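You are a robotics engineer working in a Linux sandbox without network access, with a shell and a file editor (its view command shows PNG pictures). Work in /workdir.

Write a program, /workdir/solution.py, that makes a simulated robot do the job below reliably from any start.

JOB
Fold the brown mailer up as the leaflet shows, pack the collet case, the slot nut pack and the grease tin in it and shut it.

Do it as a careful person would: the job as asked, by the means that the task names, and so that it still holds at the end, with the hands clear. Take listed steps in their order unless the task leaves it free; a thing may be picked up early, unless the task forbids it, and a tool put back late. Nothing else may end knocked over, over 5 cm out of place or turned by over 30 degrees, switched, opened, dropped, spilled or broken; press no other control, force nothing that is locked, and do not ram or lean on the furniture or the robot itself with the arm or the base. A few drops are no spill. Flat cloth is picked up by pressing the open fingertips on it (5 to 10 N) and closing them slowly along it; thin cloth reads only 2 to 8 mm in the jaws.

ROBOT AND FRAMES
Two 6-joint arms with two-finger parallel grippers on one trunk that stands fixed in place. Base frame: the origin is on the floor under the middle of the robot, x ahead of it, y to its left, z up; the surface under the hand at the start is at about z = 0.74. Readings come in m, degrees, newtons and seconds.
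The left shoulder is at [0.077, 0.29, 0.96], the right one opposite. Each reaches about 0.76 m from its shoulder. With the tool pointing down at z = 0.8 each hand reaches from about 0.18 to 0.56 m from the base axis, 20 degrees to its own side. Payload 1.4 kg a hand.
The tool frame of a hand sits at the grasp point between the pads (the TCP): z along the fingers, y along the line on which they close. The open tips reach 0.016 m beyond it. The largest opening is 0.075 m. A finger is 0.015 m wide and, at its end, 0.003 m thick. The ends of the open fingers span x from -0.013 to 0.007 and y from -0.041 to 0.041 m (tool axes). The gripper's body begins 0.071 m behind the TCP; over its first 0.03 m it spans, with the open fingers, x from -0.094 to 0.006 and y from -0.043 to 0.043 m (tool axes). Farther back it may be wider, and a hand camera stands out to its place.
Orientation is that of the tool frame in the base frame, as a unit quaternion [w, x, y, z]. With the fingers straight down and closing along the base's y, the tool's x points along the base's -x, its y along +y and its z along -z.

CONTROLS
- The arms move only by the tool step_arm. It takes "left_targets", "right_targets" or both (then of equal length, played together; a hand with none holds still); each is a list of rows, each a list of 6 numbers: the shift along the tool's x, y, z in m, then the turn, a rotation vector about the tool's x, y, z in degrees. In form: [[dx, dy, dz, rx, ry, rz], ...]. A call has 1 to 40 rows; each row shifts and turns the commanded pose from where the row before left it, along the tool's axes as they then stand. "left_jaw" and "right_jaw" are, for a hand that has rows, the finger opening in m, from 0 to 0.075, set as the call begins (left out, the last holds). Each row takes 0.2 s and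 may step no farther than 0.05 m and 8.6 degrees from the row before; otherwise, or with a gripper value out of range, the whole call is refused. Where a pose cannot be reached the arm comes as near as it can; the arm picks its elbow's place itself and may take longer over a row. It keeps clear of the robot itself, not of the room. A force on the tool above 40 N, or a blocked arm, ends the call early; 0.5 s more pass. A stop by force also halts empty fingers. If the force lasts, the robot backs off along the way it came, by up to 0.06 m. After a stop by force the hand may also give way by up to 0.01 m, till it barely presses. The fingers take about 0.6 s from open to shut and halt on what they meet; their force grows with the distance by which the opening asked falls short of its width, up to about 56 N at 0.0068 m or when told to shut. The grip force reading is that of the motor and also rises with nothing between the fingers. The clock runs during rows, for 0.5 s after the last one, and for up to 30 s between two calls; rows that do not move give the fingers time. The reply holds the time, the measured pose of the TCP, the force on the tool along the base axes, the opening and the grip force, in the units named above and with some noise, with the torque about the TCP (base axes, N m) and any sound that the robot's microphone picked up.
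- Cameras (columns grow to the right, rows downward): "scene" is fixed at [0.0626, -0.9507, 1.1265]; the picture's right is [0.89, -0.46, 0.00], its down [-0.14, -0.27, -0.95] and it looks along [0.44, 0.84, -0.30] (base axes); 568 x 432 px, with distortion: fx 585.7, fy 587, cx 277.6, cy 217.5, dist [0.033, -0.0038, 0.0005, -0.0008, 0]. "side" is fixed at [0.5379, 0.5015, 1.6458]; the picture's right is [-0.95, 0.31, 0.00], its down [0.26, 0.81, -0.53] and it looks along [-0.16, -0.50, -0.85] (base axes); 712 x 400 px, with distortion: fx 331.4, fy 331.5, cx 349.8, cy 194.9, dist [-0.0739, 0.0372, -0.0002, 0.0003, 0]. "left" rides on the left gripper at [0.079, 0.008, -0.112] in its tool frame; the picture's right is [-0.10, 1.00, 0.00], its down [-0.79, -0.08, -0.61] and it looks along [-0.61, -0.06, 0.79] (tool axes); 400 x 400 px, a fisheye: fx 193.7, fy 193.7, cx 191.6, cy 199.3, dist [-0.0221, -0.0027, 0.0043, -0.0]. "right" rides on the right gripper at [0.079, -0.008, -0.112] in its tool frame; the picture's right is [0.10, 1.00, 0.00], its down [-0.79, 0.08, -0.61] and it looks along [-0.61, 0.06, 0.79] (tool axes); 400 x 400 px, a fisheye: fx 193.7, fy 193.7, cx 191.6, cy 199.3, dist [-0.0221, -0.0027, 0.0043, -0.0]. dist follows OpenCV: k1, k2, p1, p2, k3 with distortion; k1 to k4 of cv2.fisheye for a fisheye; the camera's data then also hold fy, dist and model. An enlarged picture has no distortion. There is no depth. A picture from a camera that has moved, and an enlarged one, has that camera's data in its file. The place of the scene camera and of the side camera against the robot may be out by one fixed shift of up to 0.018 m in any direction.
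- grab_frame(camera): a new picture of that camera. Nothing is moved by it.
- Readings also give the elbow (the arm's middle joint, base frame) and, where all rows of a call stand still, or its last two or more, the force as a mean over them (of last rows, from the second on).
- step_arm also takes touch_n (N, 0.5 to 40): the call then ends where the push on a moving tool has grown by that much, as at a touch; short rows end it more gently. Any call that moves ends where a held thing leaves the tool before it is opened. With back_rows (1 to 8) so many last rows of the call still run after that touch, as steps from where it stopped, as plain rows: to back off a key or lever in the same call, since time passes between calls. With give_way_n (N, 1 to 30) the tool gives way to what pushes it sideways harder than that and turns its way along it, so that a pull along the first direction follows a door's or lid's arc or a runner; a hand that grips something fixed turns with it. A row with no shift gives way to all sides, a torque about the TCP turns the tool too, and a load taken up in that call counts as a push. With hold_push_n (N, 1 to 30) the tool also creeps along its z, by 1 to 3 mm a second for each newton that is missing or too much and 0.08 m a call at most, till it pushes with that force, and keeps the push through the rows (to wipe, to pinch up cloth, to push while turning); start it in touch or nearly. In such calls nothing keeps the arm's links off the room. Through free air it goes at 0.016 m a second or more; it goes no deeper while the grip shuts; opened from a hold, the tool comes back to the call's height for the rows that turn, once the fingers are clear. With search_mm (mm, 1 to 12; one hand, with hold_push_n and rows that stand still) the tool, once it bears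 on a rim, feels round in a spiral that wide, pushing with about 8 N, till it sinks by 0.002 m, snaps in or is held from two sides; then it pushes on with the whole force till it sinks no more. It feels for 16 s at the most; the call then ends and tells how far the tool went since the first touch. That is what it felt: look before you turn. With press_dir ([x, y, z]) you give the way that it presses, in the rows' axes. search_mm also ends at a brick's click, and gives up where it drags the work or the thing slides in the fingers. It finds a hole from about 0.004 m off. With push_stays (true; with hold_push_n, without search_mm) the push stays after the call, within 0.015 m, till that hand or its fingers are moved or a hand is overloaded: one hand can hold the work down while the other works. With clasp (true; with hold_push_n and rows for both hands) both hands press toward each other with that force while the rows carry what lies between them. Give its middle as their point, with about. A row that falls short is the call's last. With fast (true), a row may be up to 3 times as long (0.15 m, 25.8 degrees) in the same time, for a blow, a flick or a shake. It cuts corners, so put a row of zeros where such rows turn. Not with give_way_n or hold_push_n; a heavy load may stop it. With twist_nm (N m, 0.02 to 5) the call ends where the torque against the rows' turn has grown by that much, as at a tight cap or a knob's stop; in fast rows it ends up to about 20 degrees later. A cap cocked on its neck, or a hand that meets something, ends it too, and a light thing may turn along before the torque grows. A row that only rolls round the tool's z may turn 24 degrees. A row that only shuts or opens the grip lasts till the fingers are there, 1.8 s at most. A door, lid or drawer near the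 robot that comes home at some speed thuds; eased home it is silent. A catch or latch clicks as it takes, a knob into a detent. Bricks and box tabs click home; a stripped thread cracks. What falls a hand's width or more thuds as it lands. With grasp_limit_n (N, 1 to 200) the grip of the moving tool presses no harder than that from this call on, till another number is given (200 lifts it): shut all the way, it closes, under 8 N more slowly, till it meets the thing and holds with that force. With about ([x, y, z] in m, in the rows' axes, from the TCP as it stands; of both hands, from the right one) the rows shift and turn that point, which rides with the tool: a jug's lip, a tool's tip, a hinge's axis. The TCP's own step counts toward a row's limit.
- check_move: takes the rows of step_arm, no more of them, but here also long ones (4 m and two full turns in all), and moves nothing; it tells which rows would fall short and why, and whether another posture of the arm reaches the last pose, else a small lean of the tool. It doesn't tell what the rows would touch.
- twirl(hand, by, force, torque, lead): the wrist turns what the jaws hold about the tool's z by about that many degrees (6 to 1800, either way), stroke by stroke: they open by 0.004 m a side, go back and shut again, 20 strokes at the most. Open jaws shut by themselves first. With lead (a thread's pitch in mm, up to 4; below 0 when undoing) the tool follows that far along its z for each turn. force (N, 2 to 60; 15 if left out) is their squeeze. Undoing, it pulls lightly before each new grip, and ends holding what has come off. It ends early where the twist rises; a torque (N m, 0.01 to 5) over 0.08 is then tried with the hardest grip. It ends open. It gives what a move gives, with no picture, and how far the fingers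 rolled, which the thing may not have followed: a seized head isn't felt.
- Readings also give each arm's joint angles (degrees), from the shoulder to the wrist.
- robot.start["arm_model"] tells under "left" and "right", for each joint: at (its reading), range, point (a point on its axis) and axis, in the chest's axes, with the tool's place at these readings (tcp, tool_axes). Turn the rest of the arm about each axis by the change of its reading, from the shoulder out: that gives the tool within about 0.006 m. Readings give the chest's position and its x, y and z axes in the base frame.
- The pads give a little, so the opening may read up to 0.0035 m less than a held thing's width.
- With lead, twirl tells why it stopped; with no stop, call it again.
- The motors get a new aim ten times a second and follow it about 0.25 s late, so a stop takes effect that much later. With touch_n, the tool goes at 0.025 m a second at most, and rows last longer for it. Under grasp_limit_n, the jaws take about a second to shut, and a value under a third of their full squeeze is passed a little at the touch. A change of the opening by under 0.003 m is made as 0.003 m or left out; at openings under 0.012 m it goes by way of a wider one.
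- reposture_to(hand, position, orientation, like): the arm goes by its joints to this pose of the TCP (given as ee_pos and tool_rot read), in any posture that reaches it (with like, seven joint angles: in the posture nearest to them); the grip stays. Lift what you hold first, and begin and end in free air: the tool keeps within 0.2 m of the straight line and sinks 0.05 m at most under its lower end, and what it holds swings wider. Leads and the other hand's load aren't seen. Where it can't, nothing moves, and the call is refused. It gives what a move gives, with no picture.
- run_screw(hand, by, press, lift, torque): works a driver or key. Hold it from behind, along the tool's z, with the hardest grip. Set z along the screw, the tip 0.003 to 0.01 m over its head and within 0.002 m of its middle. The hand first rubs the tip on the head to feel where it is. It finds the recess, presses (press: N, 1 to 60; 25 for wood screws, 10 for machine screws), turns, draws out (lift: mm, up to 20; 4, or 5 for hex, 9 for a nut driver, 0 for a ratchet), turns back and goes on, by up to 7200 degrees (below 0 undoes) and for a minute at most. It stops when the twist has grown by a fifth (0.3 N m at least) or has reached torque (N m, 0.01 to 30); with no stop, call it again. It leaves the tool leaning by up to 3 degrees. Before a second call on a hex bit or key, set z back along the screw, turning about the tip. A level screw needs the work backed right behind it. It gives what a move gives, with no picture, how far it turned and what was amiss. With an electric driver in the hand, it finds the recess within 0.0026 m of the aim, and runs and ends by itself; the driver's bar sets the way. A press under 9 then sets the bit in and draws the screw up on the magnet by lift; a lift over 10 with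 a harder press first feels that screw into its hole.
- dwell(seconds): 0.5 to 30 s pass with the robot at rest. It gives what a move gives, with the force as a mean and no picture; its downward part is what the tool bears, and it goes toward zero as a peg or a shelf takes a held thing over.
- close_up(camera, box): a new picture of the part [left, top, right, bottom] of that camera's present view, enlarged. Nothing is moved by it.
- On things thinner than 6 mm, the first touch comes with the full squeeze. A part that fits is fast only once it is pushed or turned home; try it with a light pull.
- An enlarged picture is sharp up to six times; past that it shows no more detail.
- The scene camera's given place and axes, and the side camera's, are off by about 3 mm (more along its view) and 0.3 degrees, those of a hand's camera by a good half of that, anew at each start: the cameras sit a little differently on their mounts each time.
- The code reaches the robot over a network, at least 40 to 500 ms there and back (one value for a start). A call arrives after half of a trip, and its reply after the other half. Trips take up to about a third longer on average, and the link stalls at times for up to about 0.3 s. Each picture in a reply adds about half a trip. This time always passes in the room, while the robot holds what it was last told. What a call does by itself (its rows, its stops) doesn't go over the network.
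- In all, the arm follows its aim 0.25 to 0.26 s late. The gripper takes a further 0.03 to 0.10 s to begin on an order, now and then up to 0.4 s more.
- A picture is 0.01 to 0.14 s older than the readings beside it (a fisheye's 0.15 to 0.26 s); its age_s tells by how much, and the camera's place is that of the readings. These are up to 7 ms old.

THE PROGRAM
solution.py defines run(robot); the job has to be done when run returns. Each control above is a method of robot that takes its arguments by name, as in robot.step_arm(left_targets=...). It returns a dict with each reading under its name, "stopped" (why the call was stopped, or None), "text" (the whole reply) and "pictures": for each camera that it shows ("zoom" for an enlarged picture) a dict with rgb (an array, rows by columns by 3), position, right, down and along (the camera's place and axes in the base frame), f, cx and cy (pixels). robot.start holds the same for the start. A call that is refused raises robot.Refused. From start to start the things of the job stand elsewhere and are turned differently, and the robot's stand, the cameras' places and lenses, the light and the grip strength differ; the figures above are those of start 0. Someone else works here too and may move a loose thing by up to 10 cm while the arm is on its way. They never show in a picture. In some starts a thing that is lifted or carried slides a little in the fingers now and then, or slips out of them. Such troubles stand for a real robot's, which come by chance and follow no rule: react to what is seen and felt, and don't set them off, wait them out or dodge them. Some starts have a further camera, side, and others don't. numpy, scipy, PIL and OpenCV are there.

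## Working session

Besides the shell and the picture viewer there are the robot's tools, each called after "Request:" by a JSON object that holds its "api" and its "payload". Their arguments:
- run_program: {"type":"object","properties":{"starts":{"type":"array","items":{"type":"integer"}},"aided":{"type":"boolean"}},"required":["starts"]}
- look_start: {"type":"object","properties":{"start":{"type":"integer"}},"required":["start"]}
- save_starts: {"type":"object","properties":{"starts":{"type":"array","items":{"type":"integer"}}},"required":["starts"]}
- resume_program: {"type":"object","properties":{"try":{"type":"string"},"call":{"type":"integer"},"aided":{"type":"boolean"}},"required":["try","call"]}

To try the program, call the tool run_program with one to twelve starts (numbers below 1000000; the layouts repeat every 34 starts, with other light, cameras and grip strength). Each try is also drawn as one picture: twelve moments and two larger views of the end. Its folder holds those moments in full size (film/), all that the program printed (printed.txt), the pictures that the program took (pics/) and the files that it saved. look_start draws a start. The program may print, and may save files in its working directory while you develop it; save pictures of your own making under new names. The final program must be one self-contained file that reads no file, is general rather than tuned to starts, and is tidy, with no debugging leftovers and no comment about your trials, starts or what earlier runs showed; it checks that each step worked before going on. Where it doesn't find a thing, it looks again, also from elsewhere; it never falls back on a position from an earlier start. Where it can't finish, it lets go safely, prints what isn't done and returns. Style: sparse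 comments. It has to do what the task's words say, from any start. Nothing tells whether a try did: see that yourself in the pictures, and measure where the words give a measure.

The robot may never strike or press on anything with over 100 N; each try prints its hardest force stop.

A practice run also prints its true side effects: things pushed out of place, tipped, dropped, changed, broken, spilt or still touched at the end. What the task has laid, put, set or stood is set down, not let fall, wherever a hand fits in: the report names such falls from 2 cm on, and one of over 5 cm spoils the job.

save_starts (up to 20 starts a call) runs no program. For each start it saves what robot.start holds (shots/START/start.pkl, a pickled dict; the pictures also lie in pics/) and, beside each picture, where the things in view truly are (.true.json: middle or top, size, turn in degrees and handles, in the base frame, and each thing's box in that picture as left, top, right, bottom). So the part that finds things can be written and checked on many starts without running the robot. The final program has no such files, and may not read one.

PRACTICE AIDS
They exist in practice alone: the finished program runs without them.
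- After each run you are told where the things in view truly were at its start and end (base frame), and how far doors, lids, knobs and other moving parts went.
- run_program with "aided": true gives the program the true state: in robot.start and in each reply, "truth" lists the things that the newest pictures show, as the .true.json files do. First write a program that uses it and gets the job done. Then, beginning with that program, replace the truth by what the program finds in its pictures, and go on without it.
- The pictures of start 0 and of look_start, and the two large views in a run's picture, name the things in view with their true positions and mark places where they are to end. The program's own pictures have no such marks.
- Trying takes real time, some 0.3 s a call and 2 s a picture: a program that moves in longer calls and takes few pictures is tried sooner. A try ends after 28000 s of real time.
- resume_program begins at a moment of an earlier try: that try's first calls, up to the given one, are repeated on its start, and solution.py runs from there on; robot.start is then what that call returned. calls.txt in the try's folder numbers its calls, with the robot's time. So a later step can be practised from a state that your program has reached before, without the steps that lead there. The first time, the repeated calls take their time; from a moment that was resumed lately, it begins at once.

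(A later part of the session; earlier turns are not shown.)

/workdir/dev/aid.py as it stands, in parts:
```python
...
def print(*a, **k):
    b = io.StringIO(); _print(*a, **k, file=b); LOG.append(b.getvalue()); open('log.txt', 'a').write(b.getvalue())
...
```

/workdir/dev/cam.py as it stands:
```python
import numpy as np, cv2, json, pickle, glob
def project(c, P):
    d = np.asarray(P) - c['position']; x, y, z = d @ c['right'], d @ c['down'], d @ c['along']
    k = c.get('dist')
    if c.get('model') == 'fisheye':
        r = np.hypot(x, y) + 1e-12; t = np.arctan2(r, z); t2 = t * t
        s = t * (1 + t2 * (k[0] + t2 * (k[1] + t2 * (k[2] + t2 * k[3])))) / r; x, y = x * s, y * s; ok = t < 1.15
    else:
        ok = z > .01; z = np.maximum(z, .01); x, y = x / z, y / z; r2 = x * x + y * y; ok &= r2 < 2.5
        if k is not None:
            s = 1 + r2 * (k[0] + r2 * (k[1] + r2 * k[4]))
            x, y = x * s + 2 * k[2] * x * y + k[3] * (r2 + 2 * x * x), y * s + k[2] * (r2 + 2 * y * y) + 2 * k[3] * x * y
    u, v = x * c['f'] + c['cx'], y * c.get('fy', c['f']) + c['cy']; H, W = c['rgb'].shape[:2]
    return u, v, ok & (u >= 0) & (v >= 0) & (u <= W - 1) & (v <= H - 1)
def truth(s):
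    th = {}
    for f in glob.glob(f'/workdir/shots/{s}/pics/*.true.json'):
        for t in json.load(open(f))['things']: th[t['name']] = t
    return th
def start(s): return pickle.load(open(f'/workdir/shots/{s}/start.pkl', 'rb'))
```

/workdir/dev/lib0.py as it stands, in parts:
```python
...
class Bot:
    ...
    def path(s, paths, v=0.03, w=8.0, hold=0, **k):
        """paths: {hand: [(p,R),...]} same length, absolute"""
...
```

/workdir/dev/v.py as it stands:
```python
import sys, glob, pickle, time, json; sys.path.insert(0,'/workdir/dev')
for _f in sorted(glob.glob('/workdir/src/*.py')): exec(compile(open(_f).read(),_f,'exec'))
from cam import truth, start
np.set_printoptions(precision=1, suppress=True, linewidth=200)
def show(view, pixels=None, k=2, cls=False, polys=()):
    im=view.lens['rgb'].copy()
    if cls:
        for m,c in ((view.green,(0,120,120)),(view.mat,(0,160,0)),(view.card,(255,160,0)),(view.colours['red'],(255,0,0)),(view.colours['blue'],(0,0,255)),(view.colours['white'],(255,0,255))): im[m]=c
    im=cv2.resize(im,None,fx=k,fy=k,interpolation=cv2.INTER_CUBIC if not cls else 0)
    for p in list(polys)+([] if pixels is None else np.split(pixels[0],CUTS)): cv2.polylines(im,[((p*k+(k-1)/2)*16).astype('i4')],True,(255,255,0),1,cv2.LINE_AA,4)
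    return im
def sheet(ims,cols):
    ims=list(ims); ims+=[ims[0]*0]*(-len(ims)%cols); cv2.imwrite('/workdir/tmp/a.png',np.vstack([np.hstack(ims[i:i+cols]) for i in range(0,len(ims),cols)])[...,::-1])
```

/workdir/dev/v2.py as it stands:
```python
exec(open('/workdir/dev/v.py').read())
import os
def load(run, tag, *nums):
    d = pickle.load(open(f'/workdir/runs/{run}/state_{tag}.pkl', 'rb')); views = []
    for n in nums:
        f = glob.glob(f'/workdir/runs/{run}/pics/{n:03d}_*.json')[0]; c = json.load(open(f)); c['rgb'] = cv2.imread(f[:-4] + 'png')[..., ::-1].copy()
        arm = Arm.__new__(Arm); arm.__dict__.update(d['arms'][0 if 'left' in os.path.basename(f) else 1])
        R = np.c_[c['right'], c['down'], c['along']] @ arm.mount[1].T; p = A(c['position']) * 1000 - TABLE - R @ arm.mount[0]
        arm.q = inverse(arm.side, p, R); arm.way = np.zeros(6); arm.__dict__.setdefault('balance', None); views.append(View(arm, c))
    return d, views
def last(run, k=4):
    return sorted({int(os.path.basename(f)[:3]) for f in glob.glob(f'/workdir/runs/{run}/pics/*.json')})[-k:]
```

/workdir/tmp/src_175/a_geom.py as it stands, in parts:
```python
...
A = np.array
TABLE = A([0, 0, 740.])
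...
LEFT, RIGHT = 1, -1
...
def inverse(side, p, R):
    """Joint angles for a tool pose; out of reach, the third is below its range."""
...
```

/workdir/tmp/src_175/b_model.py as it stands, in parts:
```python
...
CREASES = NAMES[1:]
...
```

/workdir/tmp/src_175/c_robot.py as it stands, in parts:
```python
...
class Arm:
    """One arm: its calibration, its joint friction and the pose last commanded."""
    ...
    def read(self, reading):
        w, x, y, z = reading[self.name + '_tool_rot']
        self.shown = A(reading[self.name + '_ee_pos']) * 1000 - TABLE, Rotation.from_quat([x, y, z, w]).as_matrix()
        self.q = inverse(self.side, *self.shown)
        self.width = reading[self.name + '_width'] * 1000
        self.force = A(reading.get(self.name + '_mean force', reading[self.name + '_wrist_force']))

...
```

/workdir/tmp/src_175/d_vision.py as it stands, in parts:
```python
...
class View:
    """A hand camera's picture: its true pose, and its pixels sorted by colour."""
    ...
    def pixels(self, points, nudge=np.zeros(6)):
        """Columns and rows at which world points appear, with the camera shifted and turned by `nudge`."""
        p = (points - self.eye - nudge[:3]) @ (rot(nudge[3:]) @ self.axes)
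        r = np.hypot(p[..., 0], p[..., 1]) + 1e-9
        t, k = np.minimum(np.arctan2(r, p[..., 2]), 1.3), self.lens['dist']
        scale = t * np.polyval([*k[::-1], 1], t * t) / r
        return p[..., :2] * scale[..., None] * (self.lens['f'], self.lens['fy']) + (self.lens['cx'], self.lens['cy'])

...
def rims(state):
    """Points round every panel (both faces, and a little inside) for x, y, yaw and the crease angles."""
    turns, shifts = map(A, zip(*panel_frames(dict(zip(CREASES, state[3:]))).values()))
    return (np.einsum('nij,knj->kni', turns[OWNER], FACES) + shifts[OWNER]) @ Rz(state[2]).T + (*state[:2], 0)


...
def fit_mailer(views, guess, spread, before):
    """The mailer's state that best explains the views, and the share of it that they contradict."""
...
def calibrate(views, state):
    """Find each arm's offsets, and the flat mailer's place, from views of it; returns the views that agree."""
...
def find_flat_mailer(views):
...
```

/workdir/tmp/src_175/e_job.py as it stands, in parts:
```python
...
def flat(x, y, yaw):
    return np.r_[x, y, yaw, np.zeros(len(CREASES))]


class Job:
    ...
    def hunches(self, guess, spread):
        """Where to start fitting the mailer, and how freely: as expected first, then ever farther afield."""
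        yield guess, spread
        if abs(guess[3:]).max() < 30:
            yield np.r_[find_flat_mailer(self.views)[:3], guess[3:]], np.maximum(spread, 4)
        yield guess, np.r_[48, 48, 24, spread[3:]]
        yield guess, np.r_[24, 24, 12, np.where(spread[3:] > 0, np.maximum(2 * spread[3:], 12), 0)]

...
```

```bash
cd /workdir && cat src/c_robot.py
```

```text
# ---------------------------------------------------------------- the arms
BACKLASH = A([.16, .04, 0, .03, .08, .03])
SAG = A([0, .04, .085, .34, .3, 0]) * 9.8e-3
BENCH = A([380, 0, 0.])
TIP = A([0, 0, 16.])
CAMERA = A([81, 8, -122])
NO_FORCE = np.zeros(3)


def true_pose(side, q, way, fix):
    """Where the tool is at joint readings q; fix holds the offsets of the joints and of the base."""
    p, R, points, axes = forward(side, q)
    weight = np.zeros(6)
    for centre, kg, last in (((points[1] + points[2]) / 2, 1.5, 2), ((points[2] + points[3]) / 2, 1., 3),
                             (points[4], .8, 4), (p - R @ [30, 0, 90], .6, 6)):
        lever = centre - points[:last]
        weight[:last] += kg * (axes[:last, 1] * lever[:, 0] - axes[:last, 0] * lever[:, 1])
    p, R = forward(side, q + fix[:6] + SAG * weight - BACKLASH * way)[:2]
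    tilt = rot(fix[9:12])
    return BENCH + tilt @ (p - BENCH) + fix[6:9], tilt @ R


class Command:
    """A pose as sent to the robot, with the joint angles and the push that it is meant to give."""

    def __init__(self, p, R, goal, push=NO_FORCE):
        self.p, self.R, self.goal, self.push = p, R, goal, push

    def row_to(self, other):
        return np.r_[self.R.T @ (other.p - self.p) / 1000, rotvec(self.R.T @ other.R)]

    def stride(self, other):
        """The step to another command, in rows of the longest kind."""
        return (np.linalg.norm(self.row_to(other).reshape(2, 3), axis=1) / (.048, 8.3)).max()

    def toward(self, other, share):
        return Command(self.p + (other.p - self.p) * share, self.R @ rot(self.row_to(other)[3:] * share), other.goal, other.push)


class Arm:
    """One arm: its calibration, its joint friction and the pose last commanded."""

    def __init__(self, name, side, reading):
        self.name, self.side = name, side
        self.fix = np.zeros(18)
        self.lag = {1: A([.22, .55, .55, .3, .55, .43]), -1: A([.22, 1.05, .3, .65, .38, .5])}
        self.way = np.zeros(6)
        self.read(reading)
        (p, R), picture = self.shown, reading['pictures'][name]
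        eye, axes = A(picture['position']) * 1000 - TABLE, np.c_[picture['right'], picture['down'], picture['along']]
        self.mount = R.T @ (eye - p), R.T @ axes
        self.jaw, self.adrift, self.balance = self.width, False, None
        self.reset()

    def read(self, reading):
        w, x, y, z = reading[self.name + '_tool_rot']
        self.shown = A(reading[self.name + '_ee_pos']) * 1000 - TABLE, Rotation.from_quat([x, y, z, w]).as_matrix()
        self.q = inverse(self.side, *self.shown)
        self.width = reading[self.name + '_width'] * 1000
        self.force = A(reading.get(self.name + '_mean force', reading[self.name + '_wrist_force']))

    def reset(self):
        self.trim = np.zeros(6)
        self.stand_at(Command(*self.shown, self.q))

    def stand_at(self, command):
        self.sent, self.goal, self.push = command, command.goal, command.push

    def pose(self, q=None):
        return true_pose(self.side, self.q if q is None else q, self.way, self.fix)

    def point(self, at=TIP):
        p, R = self.pose()
        return p + R @ at

    def solve(self, p, R):
        """Joint readings at which the tool truly has this pose."""
        pa, Ra = p, R
        for _ in range(3):
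            q = inverse(self.side, pa, Ra)
            pt, Rt = self.pose(q)
            pa, Ra = pa + p - pt, R @ Rt.T @ Ra
        return inverse(self.side, pa, Ra)

    def row(self, q, at=TIP, push=NO_FORCE):
        """Command that brings the joints to q against their friction, while the tool point pushes."""
        step = q - self.goal
        turned = (abs(step) > .06) & (np.sign(step) != self.way)
        self.way = np.where(turned, np.sign(step), self.way)
        self.trim = np.where(turned, 0, self.trim)
        self.goal, self.push = q, push
        p, R, points, axes = forward(self.side, q)
        load = np.cross(axes, p + R @ at - points) @ push / STIFFNESS
        lead = np.where(self.way > 0, self.lag[1], self.lag[-1]) * self.way
        p, R = forward(self.side, np.clip(q + load + lead + self.trim, LOW - 1, HIGH + 1))[:2]
        # The robot refuses to send its camera within 37 mm of the mounting plate; a small deficit is made up ahead.
        x, _, z = p + R @ (CAMERA * (1, self.side, 1))
        off = max(abs(z - 130) - 35, 0)
        return Command(p + (np.clip(150 + np.sqrt(37 ** 2 - off ** 2) - x, 0, 12) if off < 37 else 0, 0, 0), R, q, push)

    def learn_lag(self):
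        """After a move through free air, see how far each joint trails its command."""
        behind = (inverse(self.side, self.sent.p, self.sent.R) - self.q) * self.way
        for way, lag in self.lag.items():
            lag += np.where(self.way == way, np.clip(behind - lag, -.6, .6) * .25, 0)


class Pose:
    """The tool point `at` (tool axes) at `place` with orientation R, pushing with `push` newtons."""

    def __init__(self, place, R, at=TIP, push=NO_FORCE):
        self.place, self.R, self.at, self.push = A(place, float), R, A(at, float), A(push, float)

    def tool(self):
        return self.place - self.R @ self.at, self.R


class Rig:
    """Both arms, moved along true world poses."""

    def __init__(self, robot):
        self.robot = robot
        self.left, self.right = Arm('left', LEFT, robot.start), Arm('right', RIGHT, robot.start)
        self.arms = self.left, self.right
        self.clicks = 0

    def call(self, control, **arguments):
        try:
            reply = getattr(self.robot, control)(**arguments)
        except self.robot.Refused as refusal:
            raise Trouble(f'{control} was refused: {refusal}') from None
        self.clicks += sum(line.count('click') for line in reply['text'].split('\n') if 'heard' in line)
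        if 'left_ee_pos' in reply:
            for arm in self.arms:
                arm.read(reply)
        return reply

    def play(self, arms, stages, options):
        """Play stages, each a command for every arm, up to the first that the robot would not follow."""
        def targets(batch):
            return {arm.name + '_targets': [a[k].row_to(b[k]).tolist() for a, b in zip(batch, batch[1:])]
                    for k, arm in enumerate(arms)}

        while len(stages) > 1:
            batch = stages[:41]
            listed = re.findall(r'fall short: row ([\d, ]+)', self.call('check_move', **targets(batch))['text'])
            short = {int(row) for rows in listed for row in rows.split(',')}
            free = min(set(range(1, 43)) - short)
            if 1 < free < len(batch) and max(a.stride(b) for a, b in zip(batch[0], batch[free])) < 1:
                del stages[1:free]
                continue
            batch = batch[:min(short, default=41)]
            reply = self.call('step_arm', **targets(batch if batch[1:] else batch * 2), **options)
            fell_short = re.search(r'out of reach.*?row (\d+)', reply['text'])
            for arm, command in zip(arms, batch[int(fell_short[1]) - 1 if fell_short else -1]):
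                arm.stand_at(command)
                arm.adrift |= bool(fell_short)
            if reply['stopped']:
                for arm in self.arms:
                    arm.reset()
                    arm.adrift = True
            if reply['stopped'] or short or fell_short:
                raise Trouble(reply['stopped'] or 'a pose is out of reach')
            del stages[:40]

    def send(self, commands, jaws=None):
        """Play a list of commands for each arm, in step."""
        stages, options = [[arm.sent for arm in commands]], {}
        for i in range(max(map(len, commands.values()))):
            pairs = [(last, seq[min(i, len(seq) - 1)]) for last, seq in zip(stages[-1], commands.values())]
            n = 1 + int(max(a.stride(b) for a, b in pairs))
            stages += [[a.toward(b, k / n) for a, b in pairs] for k in range(1, n + 1)]
        for arm, jaw in (jaws or {}).items():
            arm.jaw = float(np.clip(jaw, 0, 75))
            options[arm.name + '_jaw'] = arm.jaw / 1000
        self.play(list(commands), stages, options)
        for arm in commands:
            if np.linalg.norm(arm.pose(arm.goal)[0] - arm.pose()[0]) > 25 + 6 * np.linalg.norm(arm.push):
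                arm.adrift = True
                if np.linalg.norm(arm.force) < 3:
                    arm.reset()
                raise Trouble(f'the {arm.name} hand is not where it was sent')

    def lines(self, paths, speed=100, jaws=None, rest=1):
        """Straight lines through each arm's waypoints, in step, at `speed` mm a second."""
        rows = {arm: [] for arm in paths}
        last = {arm: (*arm.pose(arm.goal), arm.push) for arm in paths}
        for goals in zip(*paths.values()):
            legs, n = {}, 1
            for arm, goal in zip(paths, goals):
                p0, R0, push0 = last[arm]
                start, turn = p0 + R0 @ goal.at, rotvec(R0.T @ goal.R)
                legs[arm], last[arm] = (goal, start, R0, turn, push0), (*goal.tool(), goal.push)
                n = max(n, 1 + int(max(np.linalg.norm(goal.place - start) / (speed * .2),
                                       np.linalg.norm(turn) / min(6, 2 + speed / 25),
                                       np.linalg.norm(goal.push - push0) / (.8 + .25 * np.linalg.norm(push0)))))
            for arm, (goal, start, R0, turn, push0) in legs.items():
                for s in np.arange(1, n + 1) / n:
                    R = R0 @ rot(turn * s)
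                    q = arm.solve(start + (goal.place - start) * s - R @ goal.at, R)
                    if leeway(q) < -11:
                        for moved in paths:
                            moved.stand_at(moved.sent)
                        raise Trouble(f'the {arm.name} arm cannot reach')
                    rows[arm].append(arm.row(in_range(arm.side, q, goal.at), goal.at, push0 + (goal.push - push0) * s))
        self.send({arm: seq + seq[-1:] * rest for arm, seq in rows.items()}, jaws)

    def move(self, arm, *waypoints, jaw=None, **options):
        self.lines({arm: waypoints}, jaws=None if jaw is None else {arm: jaw}, **options)

    def swing(self, goals, jaws=None, rest=1):
        """Joint-wise move through free air to one pose for each arm."""
        def rows(arm):
            q0, (p, R) = arm.goal, goals[arm].tool()
            q1 = np.clip(arm.solve(p, R), LOW + 1.5, HIGH - 1.5)
            n = 1 + int(max(abs(q1 - q0).max() / 7, np.linalg.norm(p - arm.pose(q0)[0]) / 35))
            way = [arm.row(q0 + (q1 - q0) * s) for s in np.arange(1, n + 1) / n]
            return way + way[-1:] * rest

        self.send({arm: rows(arm) for arm in goals}, jaws)
        for arm in goals:
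            if arm.adrift and np.linalg.norm(arm.force) < 15:
                self.resync(arm)
                self.send({arm: rows(arm)})

    def resync(self, arm):
        """After a stop the robot's command is only roughly known: set it outright, in free air."""
        p, R = arm.shown
        x, y, z, w = Rotation.from_matrix(R).as_quat()
        with suppress(Trouble):
            reply = self.call('reposture_to', hand=arm.name, position=((p + TABLE + UP * 8) / 1000).tolist(),
                              orientation=[w, x, y, z], like=np.insert(arm.q, 2, 0).tolist())
            arm.reset()
            if not reply['stopped']:
                arm.sent, arm.adrift = Command(p + UP * 8, R, arm.q), False

    def settle(self, arm, within=1.):
        """Take out what joint friction has left of the error, in free air."""
        for _ in range(3):
            goal = arm.goal
            error = goal - arm.q
            if np.linalg.norm(arm.pose(goal)[0] - arm.pose()[0]) < within or abs(error).max() > 3:
                return
            short = np.sign(error) == arm.way
            arm.trim = arm.trim + np.where(short, error, 0)
            arm.goal = np.where(short | (abs(error) < .12), goal, arm.q)
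            self.send({arm: [arm.row(goal)] * 2})

    def grip(self, arm, jaw, rows=4):
        self.send({arm: [arm.sent] * rows}, {arm: jaw})

    def wait(self, seconds):
        self.call('dwell', seconds=seconds)
```

```bash
cd /workdir && ls runs/178_start634/pics | grep png | sort -n | head -40 | tr '\n' ' '; cat runs/178_start634/pics/982_left.json | head -60; cat dev/b.sh dev/x4.py dev/aid.py
```

```text
000_left.png 000_right.png 000_scene.png 000_side.png 006_left.png 009_left.png 013_left.png 016_left.png 020_left.png 023_left.png 027_left.png 030_left.png 034_left.png 040_right.png 044_right.png 047_right.png 051_right.png 054_right.png 058_right.png 061_right.png 065_right.png 071_left.png 072_right.png 078_right.png 089_right.png 107_right.png 110_left.png 111_right.png 131_left.png 132_right.png 137_left.png 145_left.png 162_left.png 165_left.png 166_right.png 224_left.png 225_right.png 296_left.png 297_right.png 317_left.png {"position": [0.3719, 0.2998, 1.0368], "right": [0.0896, 0.846, -0.5255], "down": [0.7014, 0.321, 0.6365], "along": [0.7072, -0.4256, -0.5646], "f": 193.7, "cx": 191.6, "cy": 199.3, "fy": 193.7, "dist": [-0.0221, -0.0027, 0.0043, -0.0], "model": "fisheye", "age_s": 0.232}#!/bin/bash
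cd /workdir; cat src/*.py dev/aid.py "$@" > solution.py; python3 -m py_compile solution.py && echo ok
def run(robot): play(robot)


# ---------------------------------------------------------------- practice aids
import pickle, json, time
np.set_printoptions(precision=1, suppress=True, linewidth=200)
SHORT = {'front wall': 'front', 'back wall': 'back', 'lid': 'lid', 'tuck flap': 'tuck'}
for _w, _e in (('left', 'L'), ('right', 'R')):
    SHORT.update({f'{_w} front ear': 'front ear' + _e, f'{_w} back ear': 'back ear' + _e, f'{_w} lid wing': 'wing' + _e,
                  f'{_w} outer wall': 'outer' + _e, f'{_w} wall top': 'top' + _e, f'{_w} inner wall': 'inner' + _e})
def true_state(reading):
    th = {t['name']: t for t in reading.get('truth', [])}; m = th.get('brown mailer')
    ang = {SHORT[n[13:]]: t['now'] for n, t in th.items() if 'now' in t and n[13:] in SHORT}
    if m is None: return None, None, ang, th
    c = A(m['centre']) * 1000 - TABLE; yaw = m['yaw']; fr = panel_frames(ang); num = 0
    for n, t in th.items():
        k = SHORT.get(n[13:])
        if k and 'pivot' in t and k[:3] in ('out', 'top') and (k[0] == 'o' or 'outer' + k[-1] in ang):
            R, s = fr[k]; l = R @ [*PANELS[k][1], 0] + s; d = A(t['pivot']) * 1000 - TABLE - c
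            num += complex(d[0], d[1]) * complex(l[0], l[1]).conjugate()
    if abs(num) > 1e4: yaw = yaw + np.clip(wrap(np.degrees(np.angle(num)) - yaw), -.5, .5)
    B = Rz(yaw); loc = lambda n, k: (A(th['brown mailer ' + n][k]) * 1000 - TABLE - A([c[0], c[1], 0])) @ B
    for w, sg in (('back', 1), ('front', -1)):
        for e in ('left', 'right'):
            if w not in ang and f'brown mailer {e} {w} ear' in th:
                a = A(th[f'brown mailer {e} {w} ear']['axis']) @ B * (1 if e == 'left' else -1); ang[w] = np.degrees(np.arctan2(a[2] * sg, a[1]))
    for e in ('left', 'right'):
        if f'brown mailer {e} lid wing' in th:
            a = A(th[f'brown mailer {e} lid wing']['axis']) @ B * (1 if e == 'left' else -1); tot = np.degrees(np.arctan2(a[2], a[1]))
            if 'back' in ang and 'lid' not in ang: ang['lid'] = wrap(tot - ang['back'])
            if 'lid' in ang and 'back' not in ang: ang['back'] = wrap(tot - ang['lid'])
    return c, yaw, dict(sorted(ang.items(), key=lambda i: NAMES.index(i[0]))), th
def tell(job, tag='', arm=None, at=TIP, last={}):
    c, yaw, ang, th = true_state(job.rig.reading); s = ''
    if arm is not None: s = f' at {job.local(arm, A(at, float)).round().astype(int)} F {(-arm.force @ job.axes * [arm.side, 1, 1]).round().astype(int)} w{arm.width:.1f}'
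    print(f'[{job.rig.n}] {tag}{s} |', '' if c is None else f'{c[0]:.0f},{c[1]:.0f} y{yaw:.1f} t{th["brown mailer"]["tilt"]}',
          ' '.join(f"{k.replace('front ear', 'fe').replace('back ear', 'be')}={v:.0f}" for k, v in ang.items() if abs(v - last.get(k, 0)) > 1.2)); last.update({k: v for k, v in ang.items() if abs(v - last.get(k, 0)) > 1.2})
def see(job):
    c, yaw, ang, th = true_state(job.rig.reading)
    if c is not None: job.centre, job.axes = A([c[0], c[1], 0]), Rz(yaw)
    job.angles.update(ang)
    for t in job.things:
        if t.name in th: t.place, t.yaw = (A(th[t.name]['centre']) * 1000 - TABLE) * [1, 1, 0], th[t.name]['yaw']
def where(job):
    c, yaw, ang, th = true_state(job.rig.reading); c, B = (job.centre, job.axes) if c is None else (c * [1, 1, 0], Rz(yaw))
    return {t.name[:4]: ((((A(th[t.name]['centre']) * 1000 - TABLE) - c) @ B).round().astype(int).tolist(), th[t.name]['tilt']) for t in job.things if t.name in th}
_call = Rig.call; NEAR = []; JOB = []
_row = Arm.row
def _watched(self, q, *a):
    if JOB and JOB[0].bench:
        c, r = hull(self.side, q + self.fix[:6], self.jaw); g = JOB[0].bench.room(c) - r; NEAR.append((g.min(), self.name, g.argmin()))
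    return _row(self, q, *a)
Arm.row = _watched
def _counted(self, control, **k):
    r = _call(self, control, **k); self.n += 1
    if 'left_ee_pos' in r: self.reading = r
    if NEAR:
        g, name, i = min(NEAR); NEAR.clear()
        if g < 6: print(f'  [{self.n}] near {name} sphere {i} {g:.0f}')
    if r.get('stopped'): print(f'  [{self.n}] stopped:', r['stopped'][:110])
    odd = [l for l in r.get('text', '').split('\n') if l.strip() and not l.startswith(('t:', 'left_', 'right_', 'chest', 'left joints allow', 'right joints allow', 'truth', 'stops so far'))]
    if odd and control not in ('close_up', 'grab_frame') and not r.get('stopped') and (control != 'check_move' or 'fall short' in r['text'] or 'heard' in r['text']): print(f'  [{self.n}] text:', ' / '.join(odd).replace('out of reach, approached as far as the arm can', 'short')[:200])
    snd = [l for l in r.get('text', '').split('\n') if re.search('click|sound|thud|hear', l)]
    if snd and r.get('stopped'): print(f'  [{self.n}] SOUND', snd[0][:100])
    self.bad += bool(r.get('stopped') or 'out of reach' in r.get('text', '') or 'fall short' in r.get('text', ''))
    if self.bad > 14: raise SystemExit
    return r
Rig.call = _counted; Rig.n = 0; Rig.bad = 0
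def snap(job, cam='scene', P=(0, 30, 50), half=170, name=None):
    c = job.cams.get(cam) or job.cams['scene']; cam = cam if cam in job.cams else 'scene'
    d = (job.centre + job.axes @ A(P, float) + TABLE) / 1000 - c['position']; z = d @ c['along']
    x = d @ c['right'] / z * c['f'] + c['cx']; y = d @ c['down'] / z * c['f'] + c['cy']; r = half / 1000 / z * c['f']; H, W = c['rgb'].shape[:2]
    im = job.rig.call('close_up', camera=cam, box=[int(max(0, x - r)), int(max(0, y - r * .75)), int(min(W, x + r)), int(min(H, y + r * .75))])['pictures']['zoom']['rgb']
    job.snaps.append(cv2.putText(cv2.resize(im, (480, 360), interpolation=cv2.INTER_AREA), f'{job.rig.n} {name or ""}', (4, 16), 0, .55, (255, 255, 0), 1))
    S = job.snaps + [job.snaps[0] * 0] * (-len(job.snaps) % 3)
    cv2.imwrite('snaps.png', np.vstack([np.hstack(S[i:i + 3]) for i in range(0, len(S), 3)])[..., ::-1])
def save(job, tag):
    d = dict(arms=[{k: v for k, v in a.__dict__.items() if k != 'sent'} for a in job.arms], things=[t.__dict__ for t in job.things], bench=job.bench.__dict__, n=job.rig.n, cams=job.cams,
             rest={k: v for k, v in job.__dict__.items() if k in ('state', 'work_area', 'gauge', 'slips')})
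    pickle.dump(d, open(f'state_{tag}.pkl', 'wb')); print(f'== saved {tag} at call {job.rig.n} t={job.rig.reading["t"]:.0f}')
def begin(robot, run=None, tag=None):
    st = robot.start
    if run: robot.start = pickle.load(open('/workdir/shots/9/start.pkl', 'rb'))
    job = Closer(robot); job.rig.reading = st; JOB.append(job); job.snaps = []; job.gauge = np.zeros(3); job.cams = {k: v for k, v in st.get('pictures', {}).items() if k in ('scene', 'side')}
    if run:
        d = pickle.load(open(f'/workdir/runs/{run}/state_{tag}.pkl', 'rb')); job.rig.n = d['n']; job.cams = d['cams']; job.rig.reading = robot.start = st
        for o, v in zip([*job.arms, *job.things], d['arms'] + d['things']): o.__dict__.update(v)
        for a, v in zip(job.arms, d['arms']): a.balance = v.get('balance')
        job.bench = Bench.__new__(Bench); job.bench.__dict__.update(d['bench']); job.__dict__.update(d['rest']); job.locate(job.state); job.choose_stations()
        job.locked = {a for a in job.arms if job.side_angles(a).sum() > 255}
        if 'left_ee_pos' in st:
            for a in job.arms: a.read(st)
    return job
def compare(job, tag='seen'):
    c, yaw, ang, th = true_state(job.rig.reading)
    if c is None: return print(f'[{job.rig.n}] {tag}', job.state[:3], {k: round(v) for k, v in job.angles.items() if abs(v) > 3})
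    e = job.state[:3] - (*c[:2], yaw); e[2] = wrap(e[2])
    print(f'[{job.rig.n}] {tag} {job.state[:3]} err {e}', ' '.join(f"{k.replace('front ear', 'fe').replace('back ear', 'be')}={v:.0f}/{job.angles[k]:.0f}" for k, v in ang.items() if abs(v - job.angles[k]) > 3))
def spy(cls, name, after):
    f = getattr(cls, name)
    def g(self, *a, **k):
        r = f(self, *a, **k); after(self, r, *a); return r
    setattr(cls, name, g)
def _found(job, r, t, arm=None):
    th = true_state(job.rig.reading)[3]
    if arm and t.name in th: print(f'[{job.rig.n}] {t.name[:6]} {t.place[:2]} err {t.place[:2] - A(th[t.name]["centre"][:2]) * 1000} {0 if t.round else wrap(2 * (t.yaw - th[t.name]["yaw"])) / 2:.0f}')
spy(Job, 'inspect', lambda job, r, *a: compare(job)); spy(Mover, 'find', _found)
spy(Mover, 'drag', lambda job, r, c, d, p: tell(job, f'drag {c[0][:, :2].round().astype(int).tolist()} {d} {p[0]} -> {p[-1]}'))
def zoom(job, arm, P, half, size=720):
    c = job.rig.call('grab_frame', camera=arm.name)['pictures'][arm.name]
    d = (job.centre + job.axes @ A(P, float) + TABLE) / 1000 - c['position']; x, y, z = d @ c['right'], d @ c['down'], d @ c['along']
    r = np.hypot(x, y); th = np.arctan2(r, z); u, v = c['cx'] + c['f'] * th * x / r, c['cy'] + c['f'] * th * y / r; h = half / 1000 / np.linalg.norm(d) * c['f']
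    im = job.rig.call('close_up', camera=arm.name, box=[int(max(0, u - h)), int(max(0, v - h)), int(min(400, u + h)), int(min(400, v + h))])['pictures']['zoom']
    job.zooms = getattr(job, 'zooms', []) + [cv2.resize(im['rgb'], (size, size))]; cv2.imwrite('zooms.png', np.hstack(job.zooms)[..., ::-1]); return im
STAGES = dict(s='survey', a='arrange', f='fold_front', b='fold_back', e='fold_ears', w='fold_sides', p='pack', z='shut')
def play(robot, stages='safbewpz', run=None, tag=None, fresh=True):
    import traceback
    job = begin(robot, run, tag)
    try:
        if run and fresh:
            for a in job.arms: a.reset(); a.adrift = True
            job.inspect()
        for k in stages:
            getattr(job, STAGES[k])()
            if k == 's': compare(job); job.choose_stations(); print('stations', *(s.goal for s in job.stations))
            save(job, k)
        if 'z' in stages: job.back_off(); job.withdraw()
    except Exception as e:
        print('FAILED', repr(e), [(f.name, f.lineno) for f in traceback.extract_tb(e.__traceback__)][1:]); tell(job)
    except SystemExit: print('too many stops')
    sys.stdout.flush(); open('log.txt', 'w').write(''.join(LOG)); _print(''.join(LOG[-3:])[-400:])
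    return job
import sys, builtins, io
LOG = []; _print = builtins.print
def print(*a, **k):
    b = io.StringIO(); _print(*a, **k, file=b); LOG.append(b.getvalue()); open('log.txt', 'a').write(b.getvalue())
def follow(job, base={}):
    c, yaw, ang, th = true_state(job.rig.reading); now = A([c[0], c[1], yaw]); base.setdefault('d', job.state[:3] - now)
    job.locate(np.r_[now + base['d'], job.state[3:]])
def fine(job, arm, tag):
    ang = true_state(job.rig.reading)[2]; e = END[arm.side]; o, t, i = (ang.get(k + e, np.nan) for k in SIDE)
    u = -93.2 - 53.1 * cos(o) - 6.8 * cos(o + t) - 54.4 * cos(o + t + i); z = 1.5 + 53.1 * sin(o) + 6.8 * sin(o + t) + 54.4 * sin(o + t + i)
    print(f'[{job.rig.n}] {tag} at {job.local(arm).round().astype(int)} Fz{-arm.force[2]:.0f} w{arm.width:.1f} g{job.rig.reading[arm.name + "_gripper_force"]} | {o} {t} {i} tab {u:.2f} {z:.2f} f{ang.get("front", 0):.0f} b{ang.get("back", 0):.0f}')
def verbose(lo=0, hi=9999, pics=True):
    c0 = Rig.call
    def c(self, control, **k):
        r = c0(self, control, **k)
        if control not in ('grab_frame', 'close_up', 'check_move') and lo <= self.n <= hi:
            print(self.n, control[:4], [len(v) for v in k.values() if isinstance(v, list)], *(f'{a.name[0]} F{a.force.round().astype(int)} p{a.point().round().astype(int)} q{a.q.round().astype(int)}' for a in self.arms if a.name + '_targets' in k or r['stopped']))
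        if pics and control == 'step_arm' and (r['stopped'] or 'leant' in r['text']):
            ims = []
            for cam in ('scene', 'side'):
                with suppress(Exception): ims.append(cv2.resize(self.robot.grab_frame(camera=cam)['pictures'][cam]['rgb'], (640, 440)))
            cv2.imwrite(f'stop{self.n}.png', np.hstack(ims)[..., ::-1])
            if lo <= self.n <= hi: raise SystemExit
        return r
    Rig.call = c
```

```bash
cd /workdir && cat > dev/v3.py <<'EOF'
exec(open('/workdir/dev/v.py').read())
import os
def pic(f):
    c = json.load(open(f)); c['rgb'] = cv2.imread(f[:-4] + 'png')[..., ::-1].copy(); return c
def replay(run, start_no):
    """Recalibrate offline from a final-build run's pictures; returns arms, a view maker and the picture list."""
    st = pickle.load(open(f'/workdir/shots/{start_no % 34}/start.pkl', 'rb'))
    files = sorted((f for f in glob.glob(f'/workdir/runs/{run}/pics/*.json') if 'left' in os.path.basename(f) or 'right' in os.path.basename(f)), key=lambda f: int(os.path.basename(f).split('_')[0]))
    files = [f for f in files if '.true' not in f]
    arms = {'left': Arm('left', LEFT, st), 'right': Arm('right', RIGHT, st)}
    def view(f):
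        c = pic(f); arm = arms['left' if 'left' in os.path.basename(f) else 'right']
        R = np.c_[c['right'], c['down'], c['along']] @ arm.mount[1].T; p = A(c['position']) * 1000 - TABLE - R @ arm.mount[0]
        arm.q = inverse(arm.side, p, R); arm.way = np.zeros(6); return View(arm, c)
    k = next(i for i in range(3, len(files)) if 'left' in os.path.basename(files[i]) and 'right' in os.path.basename(files[i - 1]) and i > 6) + 2
    vs = [view(f) for f in files[:k]]
    state = find_flat_mailer(vs[:2]).copy(); good = calibrate(vs, state)
    return arms, view, files, state, len(good), k
EOF
cat > tmp/t634.py <<'EOF'
exec(open('/workdir/dev/v3.py').read())
arms, view, files, state, n, k = replay('178_start634', 634)
print(state[:3], n, k)
def st(x, y, yaw, **a):
    s = flat(x, y, yaw)
    for kk, v in a.items(): s[3 + CREASES.index(kk.replace('_', ' '))] = v
    return s
base = dict(front=89, back=90, front_earL=89, front_earR=89, back_earL=89, back_earR=89, outerL=89.5, outerR=89.5, topL=93, topR=93, innerL=86, innerR=86)
before = st(400, 28, -90, **base)
ims = []
for pair in (files[-6:-4], files[-4:-2], files[-2:]):
    vs = [view(f) for f in pair]
    for label, ex in (('mid', dict(lid=(60, 20), tuck=(50, 20), wingL=(87, 4), wingR=(87, 4))), ('shut', dict(lid=(90, 8), tuck=(90, 20), wingL=(90, 0), wingR=(90, 0)))):
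        guess, spread = before.copy(), np.r_[8, 8, 4, np.full(len(CREASES), 2.)]; guess[0] += 4.5
        for name, (a, d) in ex.items(): guess[3 + CREASES.index(name)], spread[3 + CREASES.index(name)] = a, d
        for start, doubt in Job.hunches(None, guess, spread):
            s, wrong = fit_mailer(vs, start, doubt, np.r_[start[:3], before[3:]])
            print(label, round(wrong, 4), s[:3], {kk: round(v) for kk, v in zip(CREASES, s[3:]) if kk in ('lid', 'tuck', 'back', 'front')})
            if label == 'shut' or len(ims) < 4: pass
        if pair == files[-6:-4]: ims += [show(v, v.pixels(rims(s)), 3, True)[:600, 200:1000] for v in vs]
sheet(ims, 2)
EOF
python3 tmp/t634.py
```

```text
[346.2  71.2 268. ] 21 21
mid 0.1227 [400.9  35.  -89.5] {'front': 89, 'back': 92, 'lid': 18, 'tuck': 50}
mid 0.1226 [401.   35.1 -89.5] {'front': 89, 'back': 92, 'lid': 18, 'tuck': 50}
mid 0.1232 [401.   34.9 -89.4] {'front': 89, 'back': 92, 'lid': 18, 'tuck': 50}
shut 0.0 [401.   35.3 -89.3] {'front': 89, 'back': 91, 'lid': 84, 'tuck': 87}
shut 0.0 [401.   35.3 -89.3] {'front': 89, 'back': 91, 'lid': 84, 'tuck': 87}
shut 0.0 [401.   35.2 -89.3] {'front': 89, 'back': 91, 'lid': 84, 'tuck': 87}
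mid 0.0788 [399.9  36.3 -89.3] {'front': 89, 'back': 92, 'lid': 28, 'tuck': 14}
mid 0.0774 [399.9  36.3 -89.3] {'front': 89, 'back': 92, 'lid': 28, 'tuck': 0}
mid 0.0081 [399.9  36.3 -89.3] {'front': 90, 'back': 92, 'lid': 29, 'tuck': 2}
shut 0.0002 [399.9  36.3 -89.1] {'front': 89, 'back': 91, 'lid': 89, 'tuck': 87}
shut 0.0002 [399.9  36.3 -89.1] {'front': 89, 'back': 91, 'lid': 83, 'tuck': 91}
shut 0.0005 [399.9  36.4 -89.1] {'front': 89, 'back': 91, 'lid': 83, 'tuck': 91}
mid 0.1263 [398.2  35.6 -89.5] {'front': 90, 'back': 91, 'lid': 24, 'tuck': 55}
mid 0.08 [398.2  35.6 -89.5] {'front': 89, 'back': 91, 'lid': 24, 'tuck': 14}
mid 0.0917 [398.2  35.6 -89.4] {'front': 89, 'back': 91, 'lid': 25, 'tuck': 35}
shut 0.0012 [398.2  35.6 -89.4] {'front': 90, 'back': 91, 'lid': 84, 'tuck': 92}
shut 0.0011 [398.2  35.6 -89.3] {'front': 89, 'back': 91, 'lid': 84, 'tuck': 92}
shut 0.0014 [398.2  35.7 -89.3] {'front': 89, 'back': 91, 'lid': 84, 'tuck': 92}
```

```bash
cd /workdir; sed -n 1,135p src/g_fold.py
```

```text
# ---------------------------------------------------------------- folding
# Card springs back, so walls and ears are bent to their stop at 140 degrees and held there for a while.
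# Front wall, its ear, skew of the fingers, push, downward push.
FRONT_ROLL = ((0, 35, 6, 0, 0), (40, 34, 22, 0, 0), (70, 26, 42, 0, 0), (100, 6, 56, 0, 0),
              (120, 0, 58, 0, 0), (143, -6, 57, 0, 3))
# Back wall, lid, its wing, skew of the fingers, push, downward push.
BACK_ROLL = ((0, 0, 33, 20, 0, 0), (25, 3, 25, 5, 2, 0), (60, 4, 15, -15, 2, 0), (84, 4, 5, -23, 1.5, 0), (84, 4, 5, -23, 1, 3.5))
BACK_OVER = ((100, 4, 0, -27, 1, 4), (115, 2, -3, -27, 0, 4), (128, 3, -5, -27, 0, 4), (141, 4, -5, -27, 0, 5))
BACK_UPRIGHT = ((120, 0, -5, -27, 0, 2), (100, 0, -3, -27, 0, 1), (88, -2, 0, -27, 0, 0))
# Outer wall, wall top, inner wall, tilt and dip of the hand, jaw, push, reach along the inner wall, inward pull.
SIDE_SWEEP = ((8, 0, 0, 54, 9, 0, 0, 33, 0), (25, 5, 5, 54, 12, 0, .5, 33, 0), (45, 10, 6, 48, 22, 0, 1, 33, 0),
              (70, 16, 8, 33, 32, 12, 1, 33, 0), (90, 20, 10, 20, 36, 22, 1.5, 31, 0))
SIDE_CREASE = ((90, 38, 17, 12, 38, 50, 3, 20, 0), (90, 66, 17, 8, 38, 60, 4.5, 17, 1.4), (90, 82, 22, 4, 38, 60, 6, 18, 1.8),
               (90, 80, 20, 4, 38, 60, 3, 18, 1.8), (90, 86, 42, 0, 38, 60, 3.5, 34, 1.5), (90, 88, 58, 0, 36, 56, 3, 42, 1))
SIDE = 'outer', 'top', 'inner'
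SPRUNG = 52, 44, 70
ACROSS = aim(Rz(15) @ Ry(22) @ ALONG, A([0, -1, 0]))


def partway(stages, angle):
    """The stage at which the first column has this angle, and the stages that follow it."""
    start = A([np.interp(angle, A(stages)[:, 0], column) for column in A(stages).T])
    return start, [stage for stage in stages if stage[0] > angle + 5]


class Folder(Mover):
    def inspect(self, changed=None):
        """Also notice a locked side that has sprung open."""
        super().inspect(changed)
        for arm in list(self.locked):
            state = self.state.copy()
            state[[3 + CREASES.index(name + END[arm.side]) for name in SIDE]] = SPRUNG
            if agreement(self.views, state) > agreement(self.views, self.state):
                print('a side wall has sprung open')
                self.locked.remove(arm)
                self.locate(state)

    def hold(self, arm, u, v, R, force=14, over=45):
        """Press the card to the table with shut fingertips."""
        def pose(height, push=0):
            return self.at(arm, (u, v, height), R, CORNER, -push * UP)

        self.travel({arm: pose(over)}, {arm: 0})
        self.rig.move(arm, pose(14), rest=0)
        self.rig.move(arm, pose(3), pose(3, 3), pose(3, force), speed=25)
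        tell(self, f'hold {u} {v} {force}', arm, CORNER)

    def hold_base(self, arm):
        self.hold(arm, -24, 3, lean(188, 44, 183), 11, 85)

    def leave_base(self, arm):
        self.shift(arm, (0, 0, 40), (-60, 0, 50), (-90, 0, 10), rest=0)

    def prise(self, arm, edge, length, turn, dip, angle, moment=110, press=6, jaw=75, give=12):
        """Lift a flat flap by friction, one pad pushing on its free edge while the other finger just clears the card."""
        edge = A([*edge, 0.])
        crease = edge + ALONG * length

        def lying(gap, height=0, inward=0, down=0):
            return self.at(arm, edge - ALONG * gap + UP * height, R, at, ALONG * inward - UP * down)

        def arc(a, radius=length, press=0., torque=0.):
            out, up = UP * sin(a) - ALONG * cos(a), UP * cos(a) + ALONG * sin(a)
            return self.at(arm, crease + out * radius, R, at, torque * up - press * out)

        def lift(angles):
            self.rig.move(arm, *(arc(a, length, press, moment / length * min(1, a / give)) for a in angles), speed=40)
            along, _, up = self.local(arm, at) - crease
            tell(self, f'prised {np.degrees(np.arctan2(up, -along)):.0f} r{np.hypot(along, up):.0f}/{length}', arm, at)
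            return np.degrees(np.arctan2(up, -along)), np.hypot(along, up)

        for clearance in (9.5, 6, 14):
            R = Rz(turn) @ askew(180, np.degrees(clearance / jaw), -90, dip)
            at = fingertip(R, -ALONG, jaw)
            self.travel({arm: lying(12, 35)}, {arm: jaw})
            self.rig.move(arm, lying(12, 10), rest=0)
            self.rig.move(arm, lying(12), lying(11, 0, 0, 3.5), lying(0, 0, 2, 3.5), lying(0, 0, press + 1, 3), speed=25)
            now, radius = lift((8, 16, 24))
            if radius > length - 13:
                break
            self.rig.move(arm, arc(35, radius), lying(12, 35), speed=50)
        else:
            raise Trouble('the finger slips off the edge')
        now, radius = lift(np.arange(32, angle + 1, 8))
        if now < angle - 3:
            now, radius = lift([min(2 * angle - now, angle + 16)])
        self.rig.move(arm, arc(now - 3), arc(now - 10, length + 16), arc(now - 10, length + 36), speed=40)
        tell(self, 'let go')
        if now > angle + 9:
            raise Trouble('the finger slips off the edge')

    def fork(self, panel, angles, spot, skew, push=0, down=0):
        """The left jaws on both faces of a flap, the fingers turned by `skew` in its plane."""
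        pose = self.on_panel(self.left, panel, angles, (*spot, 0), aim((cos(skew), sin(skew), 0), A([0, -1, 0])), TIP, UP * push)
        pose.push -= UP * down
        return pose

    def wing_fork(self, back, lid, wing, *how):
        return self.fork('wingL', {'back': back, 'lid': lid, 'wingL': wing}, (-102, 160), *how)

    def ear_fork(self, front, ear, skew, *how):
        """The fingers turn about the middle of their pads, 9 mm behind the tips."""
        return self.fork('front earL', {'front': front, 'front earL': ear}, (9 * cos(skew) - 117, 9 * sin(skew) - 80), skew, *how)

    def pinch(self, fork, wall):
        """Slip one finger under a raised flap and shut the other on it."""
        def pose(out, height):
            return Pose(fork.place + self.axes @ (-out, 0, height), fork.R)

        rig, arm = self.rig, self.left
        jaw, height = np.interp(wall, (0, 25), (32, 40)), np.interp(wall, (0, 25), (6.5, 3))
        self.travel({arm: pose(40, 30)}, {arm: jaw})
        rig.move(arm, pose(40, height + .5), speed=40)
        rig.settle(arm)
        rig.move(arm, pose(0, height), speed=40)
        rig.grip(arm, 0)
        tell(self, 'shut', arm)
        self.still_pinched(arm)

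    def still_pinched(self, arm):
        if not 1 < arm.width < 5:
            raise Trouble('the card is not between the fingers')

    def raise_front(self):
        """Take the front wall by its left ear and roll it up."""
        rig, (L, R), front = self.rig, self.arms, max(self.angles['front'], 0)
        start, stages = partway(FRONT_ROLL, front * (front > 6))
        self.hold(R, -30, 15, lean(185, 38, 185), 14)
        if front + self.angles['front earL'] < 20:
            self.prise(L, (-140, -75), 50, 0, 3, 40, 55, 4.5)
        self.pinch(self.ear_fork(*start), front)
        rig.move(L, *(self.ear_fork(*stage) for stage in stages), speed=50)
        tell(self, 'over', L)
```

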